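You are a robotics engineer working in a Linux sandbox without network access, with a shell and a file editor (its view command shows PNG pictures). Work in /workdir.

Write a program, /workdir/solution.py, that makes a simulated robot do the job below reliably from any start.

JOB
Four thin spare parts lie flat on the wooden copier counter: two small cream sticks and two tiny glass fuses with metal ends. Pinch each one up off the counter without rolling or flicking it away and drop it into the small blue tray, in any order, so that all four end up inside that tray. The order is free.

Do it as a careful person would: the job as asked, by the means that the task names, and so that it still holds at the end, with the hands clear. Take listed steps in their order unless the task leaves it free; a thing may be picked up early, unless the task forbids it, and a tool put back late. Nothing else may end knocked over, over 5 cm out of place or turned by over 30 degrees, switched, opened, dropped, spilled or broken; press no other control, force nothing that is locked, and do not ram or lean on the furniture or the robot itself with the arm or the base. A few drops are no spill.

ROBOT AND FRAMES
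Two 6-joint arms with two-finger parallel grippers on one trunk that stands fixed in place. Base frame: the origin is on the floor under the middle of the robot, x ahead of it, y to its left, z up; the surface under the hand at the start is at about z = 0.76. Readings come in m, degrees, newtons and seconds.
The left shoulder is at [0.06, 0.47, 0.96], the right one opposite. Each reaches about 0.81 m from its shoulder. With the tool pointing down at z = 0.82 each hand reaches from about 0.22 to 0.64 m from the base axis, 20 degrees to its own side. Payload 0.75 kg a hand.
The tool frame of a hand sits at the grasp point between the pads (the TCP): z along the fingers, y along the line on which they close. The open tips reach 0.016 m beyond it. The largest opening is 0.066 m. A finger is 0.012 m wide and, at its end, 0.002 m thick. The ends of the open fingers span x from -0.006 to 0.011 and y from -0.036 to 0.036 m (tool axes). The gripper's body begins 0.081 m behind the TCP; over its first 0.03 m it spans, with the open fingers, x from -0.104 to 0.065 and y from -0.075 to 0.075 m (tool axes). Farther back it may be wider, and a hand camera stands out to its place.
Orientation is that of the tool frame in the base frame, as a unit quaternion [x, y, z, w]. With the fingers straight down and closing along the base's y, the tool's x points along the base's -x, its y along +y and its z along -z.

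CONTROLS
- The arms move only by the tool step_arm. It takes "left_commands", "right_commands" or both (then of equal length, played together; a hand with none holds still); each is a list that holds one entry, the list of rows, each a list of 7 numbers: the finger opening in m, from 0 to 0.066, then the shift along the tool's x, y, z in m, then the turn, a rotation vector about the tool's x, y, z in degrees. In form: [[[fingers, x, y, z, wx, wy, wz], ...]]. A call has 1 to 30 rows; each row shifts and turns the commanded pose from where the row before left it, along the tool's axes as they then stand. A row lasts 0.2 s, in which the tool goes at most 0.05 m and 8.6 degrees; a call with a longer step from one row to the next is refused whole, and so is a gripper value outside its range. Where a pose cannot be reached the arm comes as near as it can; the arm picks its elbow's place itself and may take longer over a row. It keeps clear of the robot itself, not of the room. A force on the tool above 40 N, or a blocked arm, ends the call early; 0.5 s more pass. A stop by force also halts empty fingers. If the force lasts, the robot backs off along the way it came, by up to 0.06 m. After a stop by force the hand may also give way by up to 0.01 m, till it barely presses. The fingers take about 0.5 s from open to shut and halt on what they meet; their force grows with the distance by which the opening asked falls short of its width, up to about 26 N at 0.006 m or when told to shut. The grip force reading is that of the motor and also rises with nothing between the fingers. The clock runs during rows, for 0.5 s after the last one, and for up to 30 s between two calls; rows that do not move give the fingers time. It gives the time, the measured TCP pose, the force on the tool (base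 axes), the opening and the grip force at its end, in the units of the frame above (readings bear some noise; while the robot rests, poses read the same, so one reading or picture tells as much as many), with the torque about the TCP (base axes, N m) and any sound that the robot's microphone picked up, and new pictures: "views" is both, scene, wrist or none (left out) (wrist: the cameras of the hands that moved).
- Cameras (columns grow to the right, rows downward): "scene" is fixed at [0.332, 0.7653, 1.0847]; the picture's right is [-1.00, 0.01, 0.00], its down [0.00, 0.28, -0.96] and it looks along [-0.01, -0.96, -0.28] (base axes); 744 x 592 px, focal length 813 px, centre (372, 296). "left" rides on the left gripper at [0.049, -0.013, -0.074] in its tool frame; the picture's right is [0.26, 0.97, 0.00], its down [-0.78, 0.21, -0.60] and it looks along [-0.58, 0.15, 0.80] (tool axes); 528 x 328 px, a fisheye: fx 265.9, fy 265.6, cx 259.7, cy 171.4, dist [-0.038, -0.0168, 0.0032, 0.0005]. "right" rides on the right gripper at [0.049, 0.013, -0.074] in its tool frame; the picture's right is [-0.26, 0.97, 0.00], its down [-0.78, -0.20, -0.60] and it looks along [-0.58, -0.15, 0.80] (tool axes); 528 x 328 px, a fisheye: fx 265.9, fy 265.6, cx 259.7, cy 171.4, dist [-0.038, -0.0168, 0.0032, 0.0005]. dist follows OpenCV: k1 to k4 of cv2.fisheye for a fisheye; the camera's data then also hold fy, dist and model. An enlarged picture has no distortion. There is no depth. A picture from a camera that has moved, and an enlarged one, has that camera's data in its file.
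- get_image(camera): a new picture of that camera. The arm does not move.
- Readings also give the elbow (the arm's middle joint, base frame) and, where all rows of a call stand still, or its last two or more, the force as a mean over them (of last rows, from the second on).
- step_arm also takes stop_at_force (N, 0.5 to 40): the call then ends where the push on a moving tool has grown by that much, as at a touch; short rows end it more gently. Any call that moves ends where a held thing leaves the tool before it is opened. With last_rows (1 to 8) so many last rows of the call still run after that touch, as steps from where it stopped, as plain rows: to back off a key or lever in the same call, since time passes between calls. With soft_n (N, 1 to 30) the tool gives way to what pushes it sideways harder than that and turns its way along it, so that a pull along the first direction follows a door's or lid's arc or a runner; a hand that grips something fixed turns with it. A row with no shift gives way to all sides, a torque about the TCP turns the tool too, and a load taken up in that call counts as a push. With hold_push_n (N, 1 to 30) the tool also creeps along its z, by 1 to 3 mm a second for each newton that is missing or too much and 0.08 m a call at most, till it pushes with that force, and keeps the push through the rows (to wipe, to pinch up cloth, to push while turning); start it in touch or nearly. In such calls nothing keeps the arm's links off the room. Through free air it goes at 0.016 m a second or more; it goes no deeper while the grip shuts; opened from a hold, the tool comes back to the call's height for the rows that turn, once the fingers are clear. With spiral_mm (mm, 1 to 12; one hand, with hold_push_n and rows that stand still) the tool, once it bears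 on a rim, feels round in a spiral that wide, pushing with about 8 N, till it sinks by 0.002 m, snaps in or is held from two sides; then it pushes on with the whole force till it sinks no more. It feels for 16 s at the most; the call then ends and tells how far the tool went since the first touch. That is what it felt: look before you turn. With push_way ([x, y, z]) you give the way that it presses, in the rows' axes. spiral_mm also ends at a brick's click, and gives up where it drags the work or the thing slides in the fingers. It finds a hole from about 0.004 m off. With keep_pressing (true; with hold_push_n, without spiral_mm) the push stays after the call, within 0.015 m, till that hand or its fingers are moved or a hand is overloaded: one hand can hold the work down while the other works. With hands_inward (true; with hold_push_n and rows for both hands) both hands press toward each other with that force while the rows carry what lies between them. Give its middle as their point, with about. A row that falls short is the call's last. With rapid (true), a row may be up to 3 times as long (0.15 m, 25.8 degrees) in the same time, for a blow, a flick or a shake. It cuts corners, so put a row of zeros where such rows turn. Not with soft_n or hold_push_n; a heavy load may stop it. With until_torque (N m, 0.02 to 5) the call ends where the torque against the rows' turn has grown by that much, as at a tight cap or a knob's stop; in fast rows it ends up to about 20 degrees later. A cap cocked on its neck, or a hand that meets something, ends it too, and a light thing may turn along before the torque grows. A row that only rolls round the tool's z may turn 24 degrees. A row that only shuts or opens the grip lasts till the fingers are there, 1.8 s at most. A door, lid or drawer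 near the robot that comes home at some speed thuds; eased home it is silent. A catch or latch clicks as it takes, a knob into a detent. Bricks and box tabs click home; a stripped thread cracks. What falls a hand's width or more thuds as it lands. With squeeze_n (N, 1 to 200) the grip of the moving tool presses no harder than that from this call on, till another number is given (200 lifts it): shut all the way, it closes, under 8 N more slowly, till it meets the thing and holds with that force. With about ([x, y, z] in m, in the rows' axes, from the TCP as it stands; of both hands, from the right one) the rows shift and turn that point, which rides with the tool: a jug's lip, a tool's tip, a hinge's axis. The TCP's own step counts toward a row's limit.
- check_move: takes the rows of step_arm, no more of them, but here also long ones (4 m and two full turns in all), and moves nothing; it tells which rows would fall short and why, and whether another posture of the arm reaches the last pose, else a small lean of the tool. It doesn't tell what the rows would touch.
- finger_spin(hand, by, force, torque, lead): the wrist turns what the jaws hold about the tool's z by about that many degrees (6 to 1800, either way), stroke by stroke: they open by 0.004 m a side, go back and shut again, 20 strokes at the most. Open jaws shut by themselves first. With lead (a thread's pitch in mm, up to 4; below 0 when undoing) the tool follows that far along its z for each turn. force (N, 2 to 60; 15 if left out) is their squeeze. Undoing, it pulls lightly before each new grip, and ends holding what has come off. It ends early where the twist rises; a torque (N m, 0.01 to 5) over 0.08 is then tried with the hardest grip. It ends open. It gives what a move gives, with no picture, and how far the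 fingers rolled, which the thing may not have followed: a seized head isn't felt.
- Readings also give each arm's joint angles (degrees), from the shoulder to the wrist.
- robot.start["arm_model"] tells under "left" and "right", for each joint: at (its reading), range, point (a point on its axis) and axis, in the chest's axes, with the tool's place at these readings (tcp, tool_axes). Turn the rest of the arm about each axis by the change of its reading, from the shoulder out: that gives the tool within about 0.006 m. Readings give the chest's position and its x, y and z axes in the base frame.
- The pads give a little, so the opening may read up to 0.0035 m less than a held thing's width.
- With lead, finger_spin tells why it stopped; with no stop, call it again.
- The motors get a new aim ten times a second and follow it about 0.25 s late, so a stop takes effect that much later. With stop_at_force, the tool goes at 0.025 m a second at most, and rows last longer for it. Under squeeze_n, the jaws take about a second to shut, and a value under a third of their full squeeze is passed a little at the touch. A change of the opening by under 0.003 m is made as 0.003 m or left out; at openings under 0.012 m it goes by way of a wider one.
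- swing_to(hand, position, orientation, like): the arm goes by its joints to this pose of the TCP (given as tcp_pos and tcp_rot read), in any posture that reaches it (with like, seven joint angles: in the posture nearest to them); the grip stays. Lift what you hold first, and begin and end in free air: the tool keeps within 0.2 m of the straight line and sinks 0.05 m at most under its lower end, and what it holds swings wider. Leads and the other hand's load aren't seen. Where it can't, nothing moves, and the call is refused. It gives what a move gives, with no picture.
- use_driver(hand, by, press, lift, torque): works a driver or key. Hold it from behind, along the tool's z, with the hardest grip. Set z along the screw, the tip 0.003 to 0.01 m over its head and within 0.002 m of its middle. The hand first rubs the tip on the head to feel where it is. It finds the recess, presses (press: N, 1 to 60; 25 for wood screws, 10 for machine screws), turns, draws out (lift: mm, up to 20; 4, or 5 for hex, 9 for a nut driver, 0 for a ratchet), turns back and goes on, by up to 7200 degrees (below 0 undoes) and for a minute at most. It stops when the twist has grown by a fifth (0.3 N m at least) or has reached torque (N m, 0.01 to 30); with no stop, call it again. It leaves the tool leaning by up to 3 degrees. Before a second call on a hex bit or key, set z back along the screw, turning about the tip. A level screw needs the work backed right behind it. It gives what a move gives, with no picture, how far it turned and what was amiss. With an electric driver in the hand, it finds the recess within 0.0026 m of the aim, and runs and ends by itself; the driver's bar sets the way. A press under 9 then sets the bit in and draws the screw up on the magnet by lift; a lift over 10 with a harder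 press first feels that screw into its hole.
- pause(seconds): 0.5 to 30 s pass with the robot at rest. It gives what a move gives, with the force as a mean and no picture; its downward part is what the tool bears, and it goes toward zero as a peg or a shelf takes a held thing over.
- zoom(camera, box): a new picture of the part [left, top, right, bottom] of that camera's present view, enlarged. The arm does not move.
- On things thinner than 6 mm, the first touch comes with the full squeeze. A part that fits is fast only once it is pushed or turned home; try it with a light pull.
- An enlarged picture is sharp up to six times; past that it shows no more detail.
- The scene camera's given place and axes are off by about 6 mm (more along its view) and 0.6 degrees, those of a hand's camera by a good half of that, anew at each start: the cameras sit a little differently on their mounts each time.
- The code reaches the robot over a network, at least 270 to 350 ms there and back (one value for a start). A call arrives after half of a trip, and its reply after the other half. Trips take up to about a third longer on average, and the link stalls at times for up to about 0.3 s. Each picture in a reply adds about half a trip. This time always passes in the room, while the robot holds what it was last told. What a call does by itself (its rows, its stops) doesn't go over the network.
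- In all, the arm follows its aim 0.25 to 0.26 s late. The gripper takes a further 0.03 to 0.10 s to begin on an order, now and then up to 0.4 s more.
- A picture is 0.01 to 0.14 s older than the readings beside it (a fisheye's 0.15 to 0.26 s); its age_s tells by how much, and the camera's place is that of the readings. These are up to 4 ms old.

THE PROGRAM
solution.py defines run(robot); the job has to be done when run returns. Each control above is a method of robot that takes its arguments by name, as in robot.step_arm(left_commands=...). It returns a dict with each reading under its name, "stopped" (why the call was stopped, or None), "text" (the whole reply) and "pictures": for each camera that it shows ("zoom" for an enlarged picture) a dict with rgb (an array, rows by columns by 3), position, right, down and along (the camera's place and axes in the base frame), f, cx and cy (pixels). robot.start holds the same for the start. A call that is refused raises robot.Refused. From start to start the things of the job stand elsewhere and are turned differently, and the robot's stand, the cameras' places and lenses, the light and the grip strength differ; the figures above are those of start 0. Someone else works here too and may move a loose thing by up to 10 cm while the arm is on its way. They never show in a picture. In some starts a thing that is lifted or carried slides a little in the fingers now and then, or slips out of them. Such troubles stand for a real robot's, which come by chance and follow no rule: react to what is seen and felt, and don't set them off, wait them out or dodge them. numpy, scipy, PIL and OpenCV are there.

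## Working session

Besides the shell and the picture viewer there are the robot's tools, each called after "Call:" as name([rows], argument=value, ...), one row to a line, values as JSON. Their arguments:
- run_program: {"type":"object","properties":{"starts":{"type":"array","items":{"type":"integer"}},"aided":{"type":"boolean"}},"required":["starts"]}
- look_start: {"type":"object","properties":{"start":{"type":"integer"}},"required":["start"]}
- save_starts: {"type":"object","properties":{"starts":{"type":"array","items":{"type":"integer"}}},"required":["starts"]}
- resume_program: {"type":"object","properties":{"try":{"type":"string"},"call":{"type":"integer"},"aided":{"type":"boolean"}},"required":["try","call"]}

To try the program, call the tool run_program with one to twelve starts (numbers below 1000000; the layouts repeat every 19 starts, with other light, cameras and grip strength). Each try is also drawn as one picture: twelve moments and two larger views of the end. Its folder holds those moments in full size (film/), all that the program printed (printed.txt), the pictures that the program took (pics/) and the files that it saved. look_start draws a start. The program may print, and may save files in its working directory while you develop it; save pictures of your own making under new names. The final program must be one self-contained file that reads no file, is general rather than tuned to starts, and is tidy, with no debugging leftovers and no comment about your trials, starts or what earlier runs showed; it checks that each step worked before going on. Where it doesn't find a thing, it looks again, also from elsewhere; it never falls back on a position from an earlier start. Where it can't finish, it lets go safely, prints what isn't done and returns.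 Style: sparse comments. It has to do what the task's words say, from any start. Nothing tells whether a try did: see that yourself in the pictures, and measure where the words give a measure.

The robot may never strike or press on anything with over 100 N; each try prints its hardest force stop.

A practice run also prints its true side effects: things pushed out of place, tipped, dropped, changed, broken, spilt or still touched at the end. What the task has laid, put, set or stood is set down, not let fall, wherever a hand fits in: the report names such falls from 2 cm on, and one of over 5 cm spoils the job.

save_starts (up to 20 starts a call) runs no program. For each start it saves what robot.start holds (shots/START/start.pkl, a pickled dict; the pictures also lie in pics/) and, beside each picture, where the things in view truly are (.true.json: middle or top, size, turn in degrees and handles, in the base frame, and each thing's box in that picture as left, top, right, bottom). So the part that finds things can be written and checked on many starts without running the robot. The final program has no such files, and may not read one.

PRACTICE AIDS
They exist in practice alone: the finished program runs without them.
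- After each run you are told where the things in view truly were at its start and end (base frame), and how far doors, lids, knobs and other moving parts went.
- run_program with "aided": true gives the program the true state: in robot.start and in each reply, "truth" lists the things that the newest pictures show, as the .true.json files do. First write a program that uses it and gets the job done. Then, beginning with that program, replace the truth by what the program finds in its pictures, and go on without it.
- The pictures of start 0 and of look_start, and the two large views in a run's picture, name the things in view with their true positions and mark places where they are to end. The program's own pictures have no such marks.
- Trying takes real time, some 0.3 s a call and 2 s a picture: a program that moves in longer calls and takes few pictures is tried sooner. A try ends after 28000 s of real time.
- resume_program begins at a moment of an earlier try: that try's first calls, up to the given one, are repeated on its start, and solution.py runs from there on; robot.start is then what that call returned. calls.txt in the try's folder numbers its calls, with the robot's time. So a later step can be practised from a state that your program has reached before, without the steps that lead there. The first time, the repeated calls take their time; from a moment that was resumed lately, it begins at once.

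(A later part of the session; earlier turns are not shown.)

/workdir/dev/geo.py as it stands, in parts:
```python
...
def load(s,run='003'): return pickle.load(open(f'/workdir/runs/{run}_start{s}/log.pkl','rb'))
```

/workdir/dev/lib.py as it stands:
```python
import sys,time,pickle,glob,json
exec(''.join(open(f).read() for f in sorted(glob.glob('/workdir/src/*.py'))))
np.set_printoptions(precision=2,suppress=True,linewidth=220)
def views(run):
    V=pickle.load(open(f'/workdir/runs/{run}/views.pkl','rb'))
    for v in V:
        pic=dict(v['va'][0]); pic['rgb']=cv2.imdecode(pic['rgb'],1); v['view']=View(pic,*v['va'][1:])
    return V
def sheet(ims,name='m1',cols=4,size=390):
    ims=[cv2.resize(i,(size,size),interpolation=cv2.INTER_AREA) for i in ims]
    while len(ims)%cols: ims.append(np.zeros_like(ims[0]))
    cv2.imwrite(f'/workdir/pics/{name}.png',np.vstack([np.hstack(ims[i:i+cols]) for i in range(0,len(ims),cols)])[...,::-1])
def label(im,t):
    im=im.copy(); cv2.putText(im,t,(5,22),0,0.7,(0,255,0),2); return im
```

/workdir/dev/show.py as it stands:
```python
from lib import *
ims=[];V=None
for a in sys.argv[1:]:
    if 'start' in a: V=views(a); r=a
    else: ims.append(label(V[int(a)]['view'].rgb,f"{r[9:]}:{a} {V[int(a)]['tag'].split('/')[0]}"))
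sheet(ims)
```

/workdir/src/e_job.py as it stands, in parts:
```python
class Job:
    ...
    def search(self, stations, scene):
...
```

Call:
run_program(starts=[33,19,20,29])

```text
start 33: the program ran to its end; ended at 642 s after 268 calls; force stops 0; side effects: out tray was pushed out of place; picture: runs/013_start33/film.png
truly, at the start (base frame, m): bridge saddle middle [0.379, 0.081, 0.762], turned -16.0 degrees; label dish top [0.499, -0.005, 0.764], turned -7.0 degrees; bridge saddle middle [0.481, -0.123, 0.762], turned -51.0 degrees; glass fuse middle [0.395, 0.168, 0.763], turned -81.0 degrees; glass fuse middle [0.572, -0.125, 0.763], turned -156.0 degrees; label dish middle [0.499, -0.005, 0.77], turned -7.0 degrees; rubber stamp middle [0.53, -0.32, 0.799], turned -90.0 degrees; card in a pouch middle [0.45, 0.35, 0.761], turned -87.0 degrees; index card middle [0.43, -0.43, 0.761], turned -90.0 degrees
truly, at the end (base frame, m): bridge saddle middle [0.487, 0.009, 0.766], turned -11.0 degrees; label dish top [0.498, -0.004, 0.764], turned -7.0 degrees; bridge saddle middle [0.679, -0.123, 0.762], turned -103.0 degrees; glass fuse middle [0.508, -0.005, 0.767], turned -78.0 degrees; glass fuse middle [0.668, -0.152, 0.767], turned -82.0 degrees; card in a pouch middle [0.45, 0.35, 0.761], turned -87.0 degrees; index card middle [0.43, -0.43, 0.761], turned -90.0 degrees; rubber stamp middle [0.53, -0.32, 0.799], turned -90.0 degrees; card in a pouch middle [0.45, 0.52, 0.761], turned -90.0 degrees; pouch press power switch middle [0.575, 0.5, 0.787], turned to -0.0 degrees (shut 0.0, open 46.0); copier copy button middle [0.427, 0.73, 1.004], slid to -0.0 (shut 0.0, open 0.003); pouch press lid middle [0.706, 0.44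, 0.855], turned to -0.0 degrees (shut 0.0, open 85.0); label dish middle [0.498, -0.004, 0.77], turned -7.0 degrees; pouch press middle [0.709, 0.44, 0.81], turned -90.0 degrees
truly, parts that move: pouch press power switch turns from 0 (shut) to 46 (open) degrees: -0 at the start, -0 to -0 on the way, -0 at the end; copier copy button slides from 0 (shut) to 3 (open) mm: -0 at the start, -0 to -0 on the way, -0 at the end; pouch press lid turns from 0 (shut) to 85 (open) degrees: -0 at the start, -0 to -0 on the way, -0 at the end; comb punch lever turns from 0 (shut) to 60 (open) degrees: -0 at the start, -0 to -0 on the way, -0 at the end
Setback: staged far
Setback: a fingertip met something above the counter
Setback: staged far
Setback: the part isn't where it was seen
Setback: the part isn't where it was seen
Setback: the part isn't where it was seen
Setback: the part isn't where it was seen
Setback: the part isn't where it was seen
Setback: the part isn't where it was seen
Not done: 2 of the parts not seen in the tray.

start 19: the program ran to its end; ended at 484 s after 245 calls; force stops 0; side effects: none; picture: runs/013_start19/film.png
truly, at the start (base frame, m): bridge saddle middle [0.53, 0.192, 0.762], turned 154.0 degrees; label dish top [0.415, 0.057, 0.764], turned 11.0 degrees; bridge saddle middle [0.48, -0.275, 0.762], turned -46.0 degrees; glass fuse middle [0.371, 0.22, 0.763], turned 166.0 degrees; glass fuse middle [0.413, -0.113, 0.763], turned 40.0 degrees; label dish middle [0.415, 0.057, 0.77], turned 11.0 degrees; rubber stamp middle [0.53, -0.32, 0.799], turned -90.0 degrees; card in a pouch middle [0.45, 0.35, 0.761], turned -87.0 degrees; index card middle [0.43, -0.43, 0.761], turned -90.0 degrees
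truly, at the end (base frame, m): bridge saddle middle [0.393, 0.053, 0.766], turned -176.0 degrees; label dish top [0.415, 0.057, 0.764], turned 11.0 degrees; bridge saddle middle [0.432, 0.09, 0.766], turned -62.0 degrees; glass fuse middle [0.418, 0.047, 0.767], turned -165.0 degrees; glass fuse middle [0.435, 0.061, 0.767], turned -26.0 degrees; card in a pouch middle [0.45, 0.35, 0.761], turned -87.0 degrees; index card middle [0.43, -0.43, 0.761], turned -90.0 degrees; rubber stamp middle [0.53, -0.32, 0.799], turned -90.0 degrees; card in a pouch middle [0.45, 0.52, 0.761], turned -90.0 degrees; label dish middle [0.415, 0.057, 0.77], turned 11.0 degrees; copier copy button middle [0.427, 0.73, 1.004], slid to -0.0 (shut 0.0, open 0.003); pouch press lid middle [0.706, 0.44, 0.855], turned to -0.0 degrees (shut 0.0, open 85.0); pouch press middle [0.709, 0.44, 0.81], turned -90.0 degrees
truly, parts that move: copier copy button slides from 0 (shut) to 3 (open) mm: -0 at the start, -0 to -0 on the way, -0 at the end; pouch press lid turns from 0 (shut) to 85 (open) degrees: -0 at the start, -0 to -0 on the way, -0 at the end; comb punch lever turns from 0 (shut) to 60 (open) degrees: -0 at the start, -0 to -0 on the way, -0 at the end; pouch press power switch turns from 0 (shut) to 46 (open) degrees: -0 at the start, -0 to -0 on the way, -0 at the end
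Setback: the part isn't where it was seen
Setback: staged far
Setback: the part isn't held
Setback: staged far
All parts are in the tray.

start 20: the program ran to its end; ended at 458 s after 246 calls; force stops 0; side effects: none; picture: runs/013_start20/film.png
truly, at the start (base frame, m): bridge saddle middle [0.563, 0.122, 0.762], turned 132.0 degrees; label dish top [0.435, -0.029, 0.764], turned 123.0 degrees; bridge saddle middle [0.459, -0.15, 0.762], turned -150.0 degrees; glass fuse middle [0.551, 0.248, 0.763], turned 14.0 degrees; glass fuse middle [0.453, -0.29, 0.763], turned -68.0 degrees; label dish middle [0.435, -0.029, 0.77], turned 123.0 degrees; card in a pouch middle [0.45, 0.35, 0.761], turned -87.0 degrees; rubber stamp middle [0.53, -0.32, 0.799], turned -90.0 degrees; index card middle [0.43, -0.43, 0.761], turned -90.0 degrees
truly, at the end (base frame, m): bridge saddle middle [0.418, -0.001, 0.766], turned 136.0 degrees; label dish top [0.435, -0.029, 0.764], turned 123.0 degrees; bridge saddle middle [0.444, -0.037, 0.766], turned 138.0 degrees; glass fuse middle [0.451, -0.062, 0.767], turned -34.0 degrees; glass fuse middle [0.435, -0.017, 0.767], turned 132.0 degrees; card in a pouch middle [0.45, 0.35, 0.761], turned -87.0 degrees; index card middle [0.43, -0.43, 0.761], turned -90.0 degrees; rubber stamp middle [0.53, -0.32, 0.799], turned -90.0 degrees; card in a pouch middle [0.45, 0.52, 0.761], turned -90.0 degrees; pouch press power switch middle [0.575, 0.5, 0.787], turned to -0.0 degrees (shut 0.0, open 46.0); label dish middle [0.435, -0.029, 0.77], turned 123.0 degrees; pouch press lid middle [0.706, 0.44, 0.855], turned to -0.0 degrees (shut 0.0, open 85.0); pouch press middle [0.709, 0.44, 0.81], turned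 -90.0 degrees
truly, parts that move: pouch press power switch turns from 0 (shut) to 46 (open) degrees: -0 at the start, -0 to -0 on the way, -0 at the end; copier copy button slides from 0 (shut) to 3 (open) mm: -0 at the start, -0 to -0 on the way, -0 at the end; pouch press lid turns from 0 (shut) to 85 (open) degrees: -0 at the start, -0 to -0 on the way, -0 at the end; comb punch lever turns from 0 (shut) to 60 (open) degrees: -0 at the start, -0 to -0 on the way, -0 at the end
Setback: the right arm was stopped: stopped in row 7 (right hand): the held thing left the tool; the commanded pose is now the measured one
Setback: staged far
Setback: the part isn't where it was seen
All parts are in the tray.

start 29: the program ran to its end; ended at 1001 s after 418 calls; force stops 0; side effects: none; picture: runs/013_start29/film.png
truly, at the start (base frame, m): bridge saddle middle [0.352, 0.123, 0.762], turned -104.0 degrees; label dish top [0.414, -0.023, 0.764], turned -96.0 degrees; bridge saddle middle [0.567, -0.048, 0.762], turned 147.0 degrees; glass fuse middle [0.41, 0.104, 0.763], turned 40.0 degrees; glass fuse middle [0.561, -0.096, 0.763], turned 42.0 degrees; label dish middle [0.414, -0.023, 0.77], turned -96.0 degrees; card in a pouch middle [0.45, 0.35, 0.761], turned -87.0 degrees
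truly, at the end (base frame, m): bridge saddle middle [0.408, -0.001, 0.766], turned -85.0 degrees; label dish top [0.414, -0.023, 0.764], turned -96.0 degrees; bridge saddle middle [0.685, -0.144, 0.762], turned 156.0 degrees; glass fuse middle [0.403, -0.025, 0.767], turned 80.0 degrees; glass fuse middle [0.656, -0.147, 0.763], turned 21.0 degrees; card in a pouch middle [0.45, 0.35, 0.761], turned -87.0 degrees; index card middle [0.43, -0.43, 0.761], turned -90.0 degrees; rubber stamp middle [0.53, -0.32, 0.799], turned -90.0 degrees; card in a pouch middle [0.45, 0.52, 0.761], turned -90.0 degrees; label dish middle [0.414, -0.023, 0.77], turned -96.0 degrees; copier copy button middle [0.427, 0.73, 1.004], slid to -0.0 (shut 0.0, open 0.003); pouch press lid middle [0.706, 0.44, 0.855], turned to -0.0 degrees (shut 0.0, open 85.0); pouch press middle [0.709, 0.44, 0.81], turned -90.0 degrees
truly, parts that move: copier copy button slides from 0 (shut) to 3 (open) mm: -0 at the start, -0 to -0 on the way, -0 at the end; pouch press lid turns from 0 (shut) to 85 (open) degrees: -0 at the start, -0 to -0 on the way, -0 at the end; comb punch lever turns from 0 (shut) to 60 (open) degrees: -0 at the start, -0 to -0 on the way, -0 at the end; pouch press power switch turns from 0 (shut) to 46 (open) degrees: -0 at the start, -0 to -0 on the way, -0 at the end
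Setback: staged far
Setback: the part isn't where it was seen
Setback: staged far
Setback: the part isn't held
Setback: the part isn't where it was seen
Setback: the part isn't where it was seen
Setback: the part isn't where it was seen
Setback: the part isn't where it was seen
Setback: the part isn't where it was seen
Setback: the part isn't where it was seen
Setback: the part isn't where it was seen
Setback: the part isn't where it was seen
Setback: the part isn't where it was seen
Setback: the part isn't where it was seen
Setback: the part isn't where it was seen
Setback: the part isn't where it was seen
Setback: the part has turned
Setback: the part isn't where it was seen
Setback: the part isn't where it was seen
Setback: the part isn't where it was seen
Setback: the part has turned
Not done: 2 of the parts not seen in the tray.
```

```bash
cd /workdir; python3 dev/summ.py 013 | cut -c1-300
```

```text
== 013_start19
 |in0 z1 |S |in0 z5 |S
  19 l stick[527.9 183.8] m0.35 | yaw243 lean-0 roll0 skew0 off[0. 0. 0.] w8 open22 cost0.5 |touch -1.2 n6 miss[0.7 0.1 2.4] Fz9.9 |w0.0076 |HIGH |w0.0072 |in1 z13
  51 r stick[479.9 -278.5] m0.38 | yaw44 lean-5 roll-3 skew0 off[11. 0. 1.] w8 open22 cost3.0 |!! carry the part isn't where it was seen z15
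  61 r stick[541.5 -206.7] m0.34 | yaw133 lean-5 roll0 skew0 off[-1. 0. 0.4] w40 open60 cost3.8 |touch 2.3 n6 miss[0.1 1.1 2.5] Fz14.8 |w0.0396 |w0.0 |!! carry staged far z21 |in1 z22
  96 l fuse[371.1 212. ] m0.39 | yaw255 lean5 roll-6 skew0 off[-1.7 0. 1.4] w6 open20 cost1.3 |touch -2.3 n6 miss[0.6 -0.6 2.4] Fz16.8 |w0.0056 |in2 z30
 125 r stick[671.8 -126.5] m0.40 | yaw-17 lean40 roll5 skew0.4 off[-5.2 1.2 4.5] w8 open28 cost22.5 |touch -0.0 n6 miss[2. -1.3 2.3] Fz8.9 |w0.0 |!! carry the part isn't held z34
 149 r fuse[413.7 -114.5] m0.41 | yaw128 lean-0 roll0 skew0 off[0. 0. 0.] w6 open20 cost0.4 |touch 1.2 n4 miss[0.2 0.3 2.4] Fz11.5 |w0.0056 |w0.0 |!! carry staged far z40 |in2 z41
 181 r fuse[662.7 -145.4] m0.39 | yaw9 lean40 roll0 skew0 off[-2.3 0. 3.2] w6 open20 cost5.3 |touch -1.5 n6 miss[0.8 0.7 2.5] Fz9.6 |w0.006 |HIGH |w0.006 |in3 z49
 212 r stick[691.4 -122. ] m0.42 | yaw-13 lean45 roll6 skew0.4 off[-1.2 1.2 4.7] w8 open23 cost29.1 |touch -0.6 n6 miss[0.8 -1.3 2. ] Fz7.3 |w0.0072 |HIGH |w0.0068 |in4 z55
== 013_start20
 |in0 z1 |S |in0 z5 |S
  18 r stick[460.7 -155.9] m0.42 | yaw120 lean-0 roll0 skew0 off[0. 0. 0.] w8 open22 cost0.4 |touch 0.3 n5 miss[0.8 0.1 2.5] Fz13.2 |w0.0074 |!! carry the right arm was stopped: stopped in row 7 (right hand): the held thing left the tool; the commanded pose is now the measured one z11 |in0 z12
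  46 r stick[539. -137.2] m0.39 | yaw91 lean15 roll0 skew0 off[7. 0. 1.3] w8 open22 cost1.3 |touch 1.4 n6 miss[0.1 -0.2 2.5] Fz9.7 |w0.0074 |in1 z20
  75 l stick[570.9 123.3] m0.43 | yaw312 lean35 roll0 skew0 off[3. 0. 2.9] w40 open60 cost5.8 |touch -2.3 n7 miss[1.7 -1.7 2.3] Fz10. |w0.0394 |in2 z26
 105 r fuse[452.1 -295.3] m0.48 | yaw21 lean10 roll0 skew0 off[2. 0. 0.9] w6 open20 cost0.3 |touch -1.7 n5 miss[-0.3 0.1 2.5] Fz18.9 |w0.0054 |w0.0 |!! carry staged far z30 |in2 z31
 139 r fuse[660.8 -141.7] m0.40 | yaw12 lean40 roll0 skew0 off[-2.3 0. 3.2] w6 open20 cost5.7 |!! carry the part isn't where it was seen z36
 153 r fuse[720.5 -151.3] m0.41 | yaw13 lean45 roll6 skew0 off[-2.3 0. 4.5] w6 open20 cost48.0 |touch 6.2 n11 miss[0.3 1.2 2.6] Fz12.5 |touch -10.0 n13 miss[0.4 1. 2.4] Fz11.2 |touch -0.1 n5 miss[1. 0.4 2.4] Fz8.4 |w0.0058 |in3 z48
 218 l fuse[560. 246.3] m0.52 | yaw-77 lean-0 roll0 skew0 off[0. 0. 0.] w6 open20 cost0.2 |touch -0.4 n4 miss[-0.3 -0.8 2.4] Fz9.4 |w0.0056 |in4 z54
== 013_start29
 |in0 z1 |S |in0 z5 |S
  19 l stick[352.6 128.1] m0.33 | yaw-14 lean-5 roll0 skew0 off[11. 0. 0.4] w8 open22 cost1.3 |touch 3.2 n6 miss[1. 0.2 2.4] Fz17.4 |w0.007 |in1 z13
  48 r stick[567.8 -45. ] m0.37 | yaw57 lean25 roll-3 skew0 off[-1. 0. 2.7] w8 open22 cost4.7 |touch -0.6 n5 miss[0.5 2. 1.8] Fz5.6 |w0.0067 |w0.0 |!! carry staged far z17 |in1 z18
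  81 r stick[685.7 -149.1] m0.38 | yaw69 lean45 roll-3 skew-0.2 off[-1.1 -0.6 4.1] w8 open25 cost49.6 |!! carry the part isn't where it was seen z22
  91 r fuse[563.1 -90.5] m0.38 | yaw50 lean30 roll0 skew0 off[1.5 0. 2.5] w32 open52 cost6.7 |touch -2.3 n6 miss[1.2 1.3 2.7] Fz6.7 |touch -0.3 n5 miss[1. 0.3 2.6] Fz10.8 |w0.0315 |w0.0 |!! carry staged far z30 |in1 z31
 136 r fuse[654.6 -158.6] m0.38 | yaw18 lean35 roll0 skew0 off[3. 0. 2.9] w32 open52 cost45.9 |touch 6.3 n15 miss[0.8 0.2 2.5] Fz19.9 |touch 1.5 n6 miss[1.2 0.4 2.4] Fz8. |touch -0.1 n7 miss[1.6 0.4 2.5] Fz10.5 |w0.005 |!! carry the part isn't held z41
 195 l fuse[411.1 108.7] m0.42 | yaw-51 lean-0 roll0 skew0 off[0. 0. 0.] w6 open20 cost0.0 |touch 2.1 n5 miss[0.3 0.7 2.2] Fz20.7 |w0.0057 |in2 z49
 224 r stick[685.3 -148.6] m0.37 |!! carry the part isn't where it was seen z50
 230 r fuse[655.5 -140.2] m0.42 | yaw55 lean45 roll0 skew0 off[3. 0. 3.5] w32 open52 cost48.6 |!! carry the part isn't where it was seen z54 |in2 z57 |S |in2 z60 |S
 254 r fuse[655.1 -140.1] m0.42 | yaw20 lean40 roll0 skew0 off[3. 0. 3.2] w32 open52 cost50.4 |!! carry the part isn't where it was seen z65
 267 r stick[680.4 -139.9] m0.45 | yaw66 lean45 roll-6 skew-0.4 off[14.8 -1.2 4.7] w8 open23 cost43.7 |!! carry the part isn't where it was seen z69
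 277 r fuse[654. -140.1] m0.43 |!! carry the part isn't where it was seen z72
 284 l fuse[651.8 304. ] m0.79 |!! carry the part isn't where it was seen z75
 287 r stick[682.7 -138. ] m0.47 |!! carry the part isn't where it was seen z76 |in2 z79 |S |in2 z84 |S
 315 r fuse[654.2 -139.7] m0.43 |!! carry the part isn't where it was seen z89
 321 r stick[683.6 -137.6] m0.48 |!! carry the part isn't where it was seen z92
 327 r fuse[653.6 -139.4] m0.42 | yaw21 lean40 roll0 skew0 off[3. 0. 3.2] w32 open52 cost54.4 |!! carry the part isn't where it was seen z97
 340 r stick[682.4 -137.5] m0.47 | yaw66 lean45 roll0 skew-0.4 off[10.8 -1.2 3.5] w8 open28 cost60.7 |!! carry the part isn't where it was seen z101 |in2 z104 |S |in2 z108 |S
 368 r stick[331. -369.7] m0.93 |!! carry the part isn't where it was seen z112
 370 r fuse[654.1 -139.3] m0.42 | yaw26 lean40 roll0 skew0 off[3. 0. 3.2] w32 open52 cost58.4 |!! carry the part has turned z114
 380 r stick[685.1 -140.5] m0.47 | yaw55 lean45 roll0 skew-0.2 off[10.9 -0.6 3.5] w8 open25 cost61.3 |!! carry the part isn't where it was seen z118
 391 r fuse[655.8 -140.1] m0.41 | yaw-3 lean25 roll5 skew0.4 off[10.8 1.2 3.2] w6 open26 cost26.5 |!! carry the part isn't where it was seen z122
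 401 r stick[684.9 -137.8] m0.47 |!! carry the part isn't where it was seen z125
 407 r fuse[655. -140.8] m0.42 | yaw20 lean40 roll0 skew0 off[3. 0. 3.2] w32 open52 cost66.4 |!! carry the part has turned z129
== 013_start33
 |in0 z1 |S |in0 z5 |S
  19 l stick[390.1 76.6] m0.29 | yaw255 lean10 roll0 skew0 off[2. 0. 0.9] w8 open22 cost0.6 |touch 0.1 n6 miss[-0. 0.1 2.4] Fz12.2 |w0.0072 |in1 z13
  48 r stick[493.6 -129.5] m0.40 | yaw39 lean5 roll0 skew0 off[1. 0. 0.4] w8 open22 cost0.1 |touch 3.2 n5 miss[0.9 1. 2.4] Fz16.5 |w0.0068 |w0.0 |!! carry staged far z17 |in1 z18
  80 r stick[678.3 -154. ] m0.36 | yaw27 lean45 roll0 skew0 off[3. 0. 3.5] w40 open60 cost47.1 |touch -2.7 n6 miss[1.9 1.1 2.3] Fz7.7 |!! carry a fingertip met something above the counter z25
 111 r fuse[573.7 -121.5] m0.38 | yaw114 lean10 roll-11 skew0 off[2. 0. 2.8] w6 open20 cost5.4 |touch -0.5 n8 miss[0. -0.2 2.4] Fz10.3 |w0.0053 |w0.0 |!! carry staged far z31 |in1 z32
 147 l fuse[391.7 166.3] m0.40 | yaw9 lean-0 roll0 skew0 off[0. 0. 0.] w6 open20 cost0.2 |touch 0.8 n5 miss[0.4 -0.8 2.4] Fz18.4 |w0.0057 |in2 z40
 176 r stick[375.2 78.7] m0.30 |!! carry the part isn't where it was seen z41
 182 r fuse[590.3 -135.3] m0.43 |!! carry the part isn't where it was seen z44
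 188 r stick[679.7 -126.1] m0.53 |!! carry the part isn't where it was seen z47 |in2 z50 |S |in2 z53 |S
 208 r stick[684.9 -132.1] m0.56 | yaw16 lean40 roll0 skew0 off[0.3 0. 3.2] w6 open20 cost43.8 |!! carry the part isn't where it was seen z58 |in2 z61 |S |in2 z66 |S
 242 l stick[492. 327.6] m0.72 |!! carry the part isn't where it was seen z71 |in2 z74 |S |in2 z78 |S
 265 r stick[678.5 -120.3] m0.89 |!! carry the part isn't where it was seen z82
```

View /workdir/runs/013_start33/film.png

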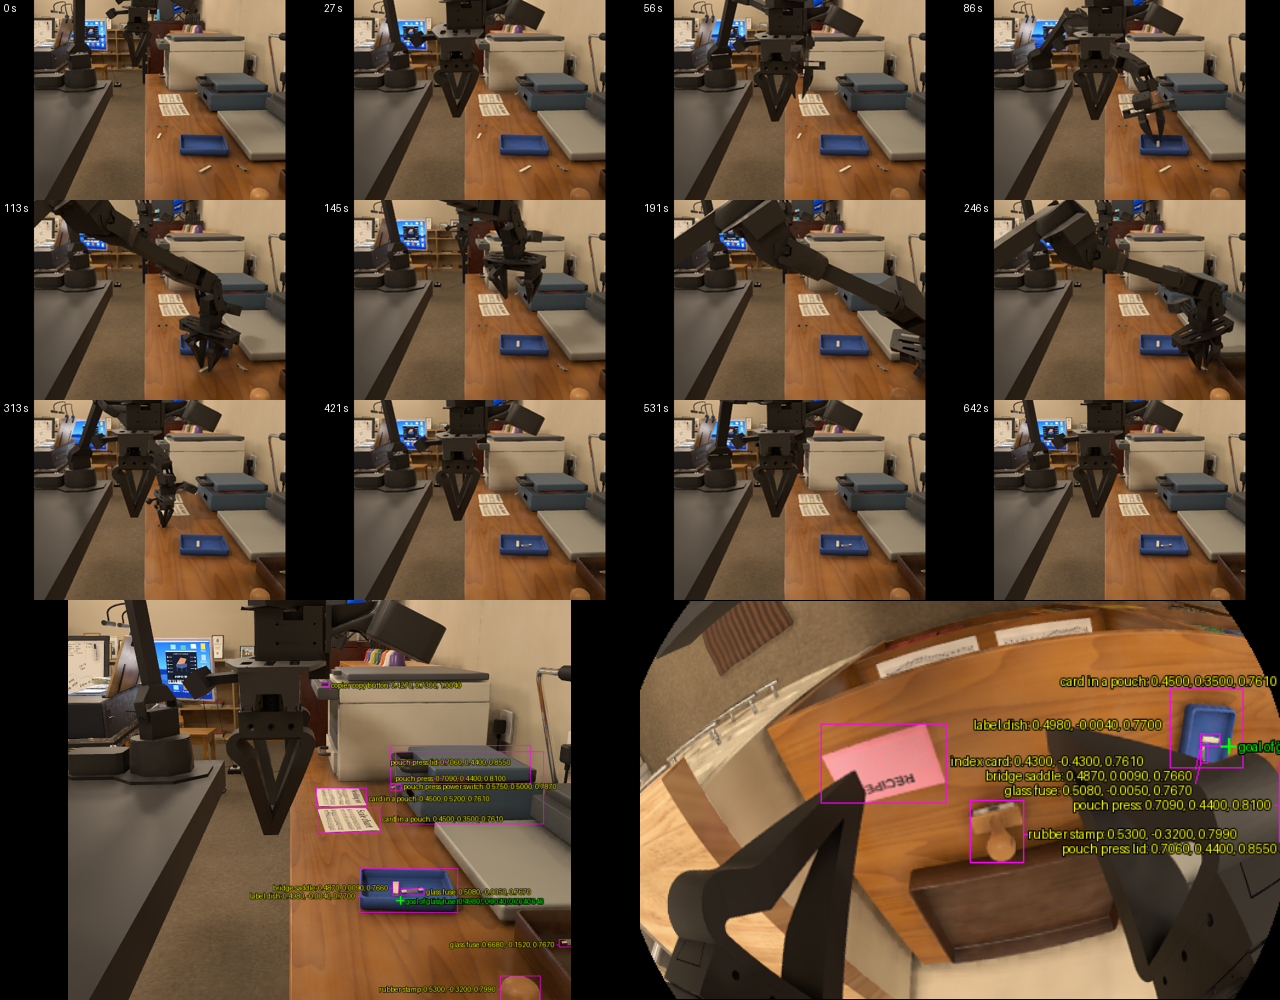

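```bash
cd /workdir; awk '/^\[ 8[0-9]|^\[ 9[0-9]|^\[10[0-9]|^\[ 7[0-9]/' runs/013_start33/log.txt | cut -c1-190 | sed 's/  */ /g' | sed -n '1,75p'; cd dev; python3 show.py 013_start33 19 20 21 22 23 24 25 26 013_start29 21 22 64 65
```

```text
[ 70 t134] grip 0.016 -> 0.016 0.0 [0.67, -0.1371, 0.7967] [-0.5, 0.2, 0.5]
[ 71 t135] move r [ 678.9 -136.8 60. ] R[ 89.5 -26.9 -39.4] miss [-1.6 0.8 -7.4] D0.555 F [23.2 14.1 -6.1] w16.0 g0.1
[ 72 t138] grip 0.0 -> 0.0 15.6 [0.6674, -0.139, 0.8219] [14.8, 10.5, -7.6]
[ 72 t138] STAGED far at [ 676.3 -138. ]
[ 72 t138] !! put staged far
[ 72 t138] !! carry staged far
[ 72 t138] >> let_go (., right)
[ 73 t140] grip 0.014 -> 0.0141 0.0 [0.6674, -0.1391, 0.8221] [2.4, 1.1, 0.1]
[ 74 t142] move r [ 677.5 -138.1 120. ] R[ 90.3 -27.9 -41.3] miss [-1.8 -0.6 -7.5] D0.551 F [-1.3 -0.7 -8.6] w14.1 g0.1
[ 74 t142] >> gauge (., right)
[ 75 t145] move r [463.1 -70.4 150. ] R[ 46.2 -16. -0. ] miss [5.8 2.4 9.2] D0.544 F [-0.4 -1.5 -7.6] w65.7 g0.0
[ 76 t145] zoom 18 gauge/attempt/fetch
[ 76 t145] correct right [ 3.5 -2.2 1.3] rise3.5 lens [ 47.6 14.2 -94.1]
[ 76 t145] tray_contents -> (stick[-13. 11.] y85 m0.00 [0])
[ 76 t145] find_parts -> ()
[ 76 t145] >> look_around (., right, [ 675.8 -138.7])
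[ 77 t151] move r [ 571.6 -210.8 200. ] R[ 28.3 -20. -0. ] miss [1. 0.9 6.4] D0.550 F [-6.1 -2.4 -7.9] w65.7 g0.0
[ 78 t151] zoom 19 look_around/attempt/fetch
[ 78 t151] find_parts -> (fuse[ 573.2 -123.6] y-67 m0.51 [32.75 5.12 0.59 0.05 -0.28 -1.04 0. 0.15 20.75 0.26 0.18 42.56], stick[ 678.3 -154. ] y-63 m0.36 [39.75 10.25 0.83 0.6
[ 79 t158] move r [ 549.7 -171.6 200. ] R[-25.4 -13.5 17.6] miss [-0.6 1.3 -1.8] D0.541 F [21.8 13.4 3.2] w65.7 g0.0
[ 80 t158] zoom 20 look_around/attempt/fetch
[ 80 t158] find_parts -> (fuse[ 573.7 -121.5] y-66 m0.38 [32.5 5.38 0.79 0.21 -0.26 -1.14 0. 0.28 18. 0.02 0.28 41.58], stick[ 679.2 -150.7] y-63 m0.40 [40.5 10.25 0.74 0.6
[ 80 t158] >> fetch (., stick[ 678.3 -154. ] y-63 m0.36 [39.75 10.25 0.83 0.62 -0.33 -1.01 0. 0.14 39.5 0.04 0.06 42.56])
[ 80 t158] plan_pinch -> None
[ 80 t158] plan_pinch -> pinch yaw27 lean45 roll0 skew0 off[3. 0. 3.5] w40 open60 cost7.1
[ 80 t158] >> carry (., right, stick[ 678.3 -154. ] y-63 m0.36 [39.75 10.25 0.83 0.62 -0.33 -1.01 0. 0.14 39.5 0.04 0.06 42.56])
[ 80 t158] >> approach (., right, stick[ 678.3 -154. ] y-63 m0.36 [39.75 10.25 0.83 0.62 -0.33 -1.01 0. 0.14 39.5 0.04 0.06 42.56])
[ 81 t165] move r [ 614.6 -202.4 120. ] R[ 27.1 -24. -0. ] miss [-2.2 1. -2. ] D0.552 F [-19.3 -9.9 -0.4] w65.7 g0.1
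[ 82 t165] zoom 21 sight/approach/carry/_carry/attempt
[ 82 t165] find_parts -> (stick[ 676.6 -150.6] y-63 m0.40 [40. 10.5 0.76 0.54 -0.33 -0.96 0. 0.21 37.75 0.01 0.1 29.96])
[ 82 t165] find_tray -> None
[ 82 t165] plan_pinch -> pinch yaw27 lean45 roll0 skew0 off[3. 0. 3.5] w40 open60 cost47.1
[ 83 t170] move r [ 639.2 -169.8 120. ] R[ 27.2 -45. -0. ] miss [-1.9 1.5 -1.7] D0.515 F [19.6 11.3 -4.2] w60.0 g0.1
[ 84 t172] move r [ 639.2 -169.8 48.5] R[ 27.2 -45. -0. ] miss [-0.4 2.1 1.7] D0.509 F [2. 1.1 4. ] w60.0 g0.1
[ 85 t172] zoom 22 sight/approach/carry/_carry/attempt
[ 85 t172] find_parts -> (stick[ 672.2 -140.7] y-64 m0.56 [39.5 13.5 0.62 0.52 -0.37 -0.98 0. 0.24 39.75 0.03 0.05 16.99])
[ 85 t172] approach -> (stick[ 672.2 -140.7] y-64 m0.56 [39.5 13.5 0.62 0.52 -0.37 -0.98 0. 0.24 39.75 0.03 0.05 16.99], pinch yaw27 lean45 roll0 skew0 off[3. 0. 3.5] w40 open
[ 85 t172] >> line_up (., right, pinch yaw27 lean45 roll0 skew0 off[3. 0. 3.5] w40 open60 cost47.1, stick[ 672.2 -140.7] y-64 m0.56 [39.5 13.5 0.62 0.52 -0.37 -0.98 0. 0.24 39.75 
[ 86 t175] move r [ 658.7 -147.3 21.5] R[ 26.1 -45. -0. ] miss [-0.2 -4. -1.1] D0.537 F [-16.6 -13.1 5. ] w60.0 g0.6
[ 87 t175] zoom 23 sight/line_up/carry/_carry/attempt
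[ 87 t175] find_parts -> (stick[ 665.6 -140. ] y-29 m1.10 [35.25 12.75 0.27 -0.22 -0.42 -0.73 0. 1.07 12.75 1.35 0.36 11. ])
[ 88 t180] move r [ 661.5 -147. 12.5] R[ 61. -45. 0.] miss [ 2.5 0.5 -0.5] D0.567 F [-17.1 -6. 4.9] w60.0 g0.7
[ 88 t180] >> touch_down (., right, pinch yaw27 lean45 roll0 skew0 off[3. 0. 3.5] w40 open60 cost47.1, stick[ 665.6 -140. ] y-29 m1.10 [35.25 12.75 0.27 -0.22 -0.42 -0.73 0. 1.07 12.7
[ 89 t181] move r [ 664.1 -143.8 9.6] R[ 61. -45. 0.] miss [-0.8 0.3 -0.5] D0.571 F [-25.4 -10.3 5.4] w60.0 g0.2
[ 90 t182] move r [ 664.9 -141. 6.5] R[ 61. -45. 0.] miss [-0.5 -0.7 -0.5] D0.573 F [-25.4 -10.6 6.5] w60.0 g0.1
[ 91 t183] move r [ 666.2 -138.7 3.6] R[ 61. -45. 0.] miss [-1.2 0.2 0.1] D0.575 F [-21.7 -10.8 7.9] w60.0 g0.5
[ 92 t184] move r [ 666.5 -137.7 1.2] R[ 61. -45. 0.] miss [-1.4 1. 0.4] D0.576 F [-13. -8. 6.5] w60.0 g0.3
[ 93 t185] move r [ 666.5 -137.1 -0.9] R[ 61. -45. 0.] miss [0.5 1.3 1.9] D0.576 F [-22.3 -10.4 8.5] w60.0 g0.4
[ 94 t186] move r [ 667. -136.9 -1.5] R[ 61. -45. 0.] miss [1.9 1.1 2.3] D0.577 F [-15. -6.7 7.7] w60.0 g0.4
[ 95 t188] touch_down -> -0.0027
[ 96 t188] zoom 24 sight/line_up/carry/_carry/attempt
[ 96 t188] find_parts -> ()
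[ 97 t191] move r [ 655.9 -159.2 30. ] R[ 61.3 -45.3 -0.3] miss [ 0.1 1.8 -4.6] D0.557 F [26. 8.9 -8.4] w60.0 g0.0
[ 98 t192] move r [ 663. -146.8 21.5] R[ 61. -45. 0.] miss [-2.5 2.8 -2. ] D0.569 F [-24.5 -9.5 5.5] w60.0 g0.0
[ 99 t192] zoom 25 sight/line_up/carry/_carry/attempt
[ 99 t192] find_parts -> (stick[ 668.2 -136.7] y83 m0.74 [41.75 11.25 0.4 -0.06 -0.39 -0.8 0. 0.13 24.25 1.88 0.28 10. ])
[100 t198] move r [ 661.7 -138.4 12.5] R[ -7. -45. 0.] miss [10.4 -4.8 16.7] D0.582 F [24.7 16.1 -2.3] w60.0 g0.5
[100 t198] >> touch_down (., right, pinch yaw27 lean45 roll0 skew0 off[3. 0. 3.5] w40 open60 cost47.1, stick[ 668.2 -136.7] y83 m0.74 [41.75 11.25 0.4 -0.06 -0.39 -0.8 0. 0.13 24.25
[101 t200] move r [ 655.3 -136.9 26.8] R[ -7. -45. 0.] miss [ 2.8 -1.1 3.4] D0.577 F [22.7 13.4 0.1] w60.0 g0.1
[102 t202] move r [ 650.5 -135.3 27.7] R[ -7. -45. 0.] miss [ 0.8 -2.1 3.1] D0.574 F [21.8 13.2 2. ] w59.7 g0.1
[103 t202] move r [ 648. -135.1 28.3] R[ -7. -45. 0.] miss [ 3. -2.1 2.6] D0.572 F [15.1 4.2 2.3] w59.7 g0.0
[104 t204] move r [ 647.8 -135. 28.4] R[ -7. -45. 0.] miss [ 2.6 -2.2 2.8] D0.572 F [14.9 3.1 2.5] w59.3 g0.0
[105 t205] move r [ 647.4 -135. 28.7] R[ -7. -45. 0.] miss [ 1.5 -2.3 2.5] D0.572 F [23.5 9.6 4.1] w59.3 g0.1
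[105 t205] !! touch_down a fingertip met something above the counter
[105 t205] !! line_up a fingertip met something above the counter
[105 t205] !! carry a fingertip met something above the counter
[105 t205] >> let_go (., right)
[106 t207] move r [ 648.9 -137.3 120. ] R[-13.5 -51.2 8. ] miss [-17.5 13.7 -33.7] D0.553 F [19.8 17.7 -5.8] w60.0 g0.0
[106 t207] >> look_around (., right, [ 678.3 -154. ])
[107 t208] move r [ 631.4 -123.6 120. ] R[ -8.6 -48.6 4.2] miss [-1.1 1.4 2.2] D0.554 F [-1.4 -1.8 -7.9] w60.0 g0.1
[108 t211] move r [ 572.6 -223.9 200. ] R[ 27.1 -20. 0. ] miss [ 2.9 -2.1 3.3] D0.546 F [21. 11.1 0.9] w66.1 g0.0
[109 t211] zoom 26 look_around/attempt/fetch
[109 t211] find_parts -> (fuse[ 573.4 -124.1] y-70 m0.40 [32.5 6.12 0.8 0.06 -0.26 -1.04 0. 0.12 21.5 0.33 0.15 24.79])
```

View /workdir/pics/m1.png

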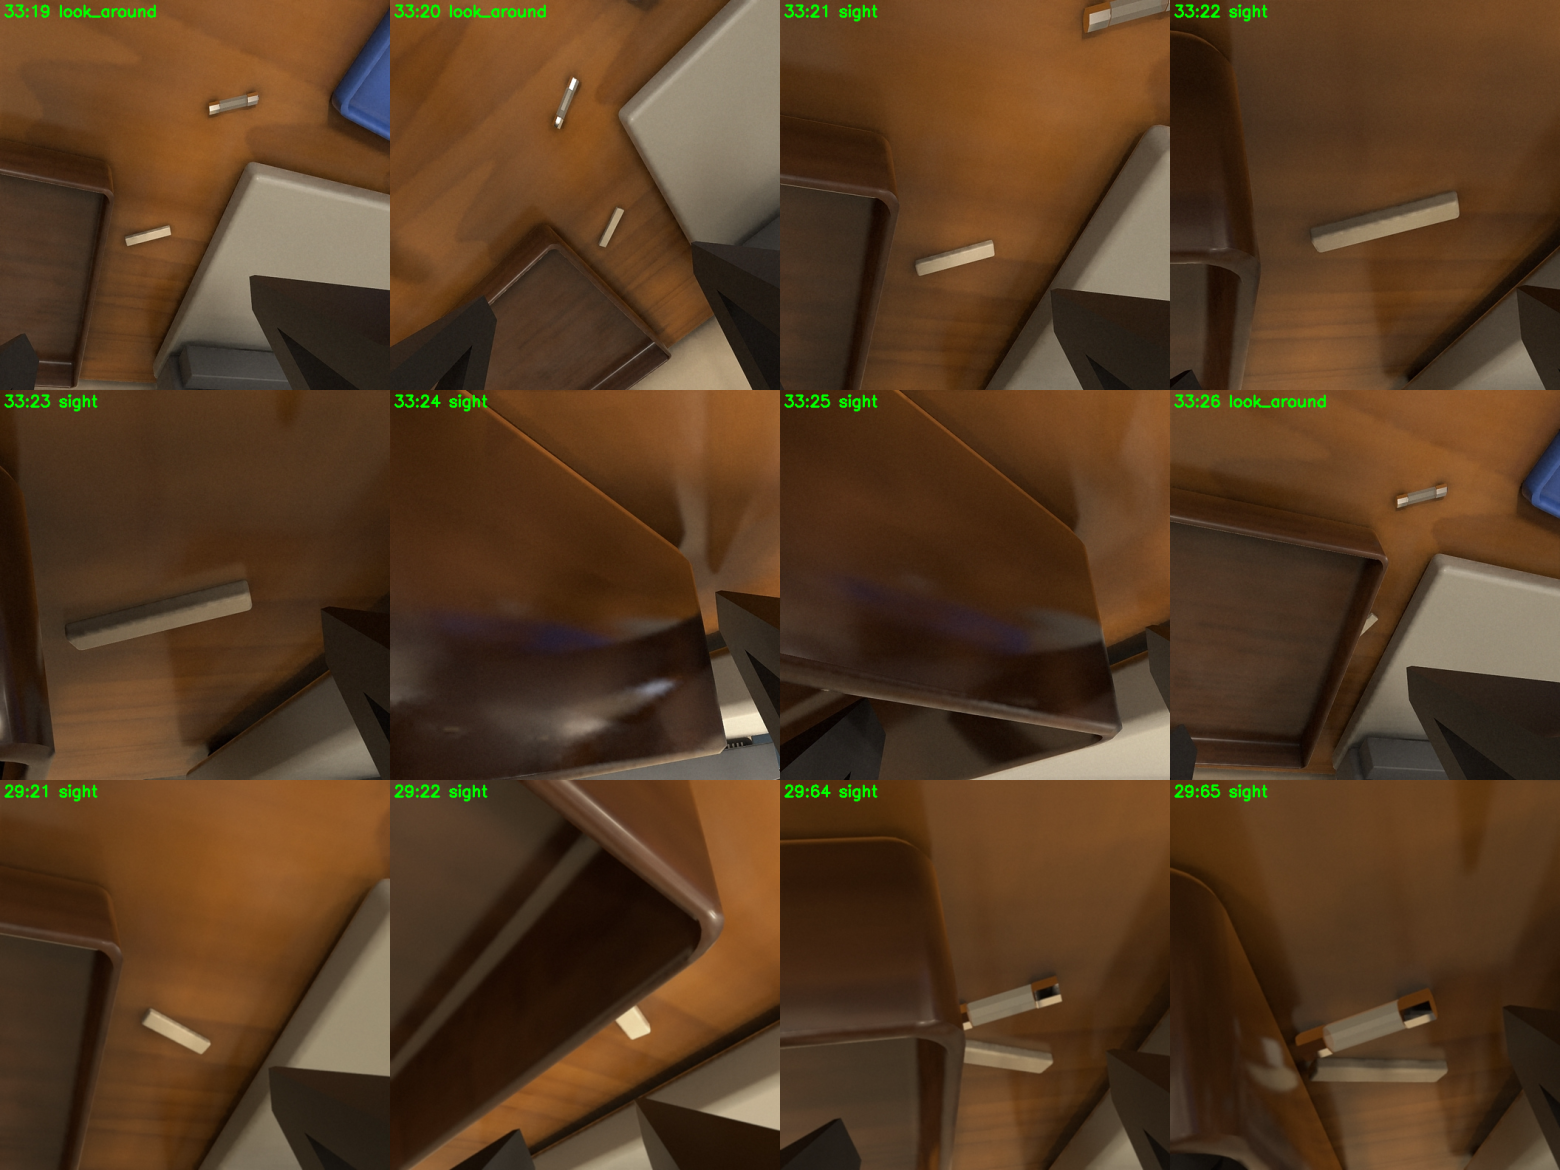

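```bash
cd /workdir/dev; cat > t21.py <<'E'
import re,glob,pickle,numpy as np
L=pickle.load(open('layouts.pkl','rb'))
for f in sorted(glob.glob('/workdir/runs/0*/log.txt')):
    r=f.split('/')[-2]; k=int(r[9:])%19
    if r[:3] not in('008','009','010'): continue
    P=np.array([t['centre'][:2] for t in L[k] if t['name'] in('bridge saddle','glass fuse')])*1000
    got=[]
    for l in open(f):
        m=re.search(r'  line_up -> (\w+)\[\s*(\S+)\s+(\S+)\s*\]',l)
        if m: got.append([float(m[2]),float(m[3])])
    got=np.array(got); D=np.linalg.norm(got[:,None]-P,axis=-1)
    new=got[D.min(1)>25]; old=P[D.min(0)>25]
    if len(new)==1 and len(old)==1:
        d=new[0]-old[0]; print(r,k,old[0],new[0].round(),'d',round(np.linalg.norm(d)),'dir',round(np.degrees(np.arctan2(d[1],d[0]))),'order',np.argmax(D.min(1)>25))
    elif len(new) or len(old): print(r,'?',old,new)
E
python3 t21.py; python3 - <<'E'
import pickle
L=pickle.load(open('/workdir/dev/layouts.pkl','rb'))
for t in L[0][4:]: print(t['name'],[round(float(c),3) for c in t['centre']],t['size'],t['yaw'])
E
```

```text
008_start0 ? [[371. 220.]] [[422.1 139.4]
 [420.3 140.1]]
008_start10 10 [561. -96.] [486. -66.] d 81 dir 159 order 3
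008_start13 13 [489.  95.] [396.  68.] d 97 dir -164 order 3
009_start20 1 [ 459. -150.] [ 380. -171.] d 82 dir -165 order 0
009_start22 3 [452. -49.] [354. -35.] d 99 dir 172 order 1
009_start24 5 [335. 248.] [341. 187.] d 61 dir -84 order 1
009_start25 6 [303. 178.] [337. 116.] d 71 dir -61 order 2
009_start33 ? [[ 572. -125.]] []
010_start23 4 [ 323. -121.] [ 314. -186.] d 66 dir -98 order 0
010_start33 14 [379.  81.] [390. -18.] d 100 dir -83 order 0
010_start34 15 [ 340. -107.] [ 346. -171.] d 65 dir -85 order 1
010_start35 16 [325. 153.] [405. 145.] d 81 dir -6 order 0
label dish [0.415, 0.057, 0.77] [0.13, 0.1, 0.02] 11.0
card in a pouch [0.45, 0.35, 0.761] [0.15, 0.105, 0.001] -87.0
rubber stamp [0.53, -0.32, 0.799] [0.062, 0.032, 0.078] -90.0
card in a pouch [0.45, 0.52, 0.761] [0.15, 0.105, 0.001] -90.0
index card [0.43, -0.43, 0.761] [0.127, 0.076, 0.002] -90.0
comb punch [0.73, 0.07, 0.81] [0.34, 0.26, 0.1] -90
pouch press [0.709, 0.44, 0.81] [0.28, 0.243, 0.1] -90
```

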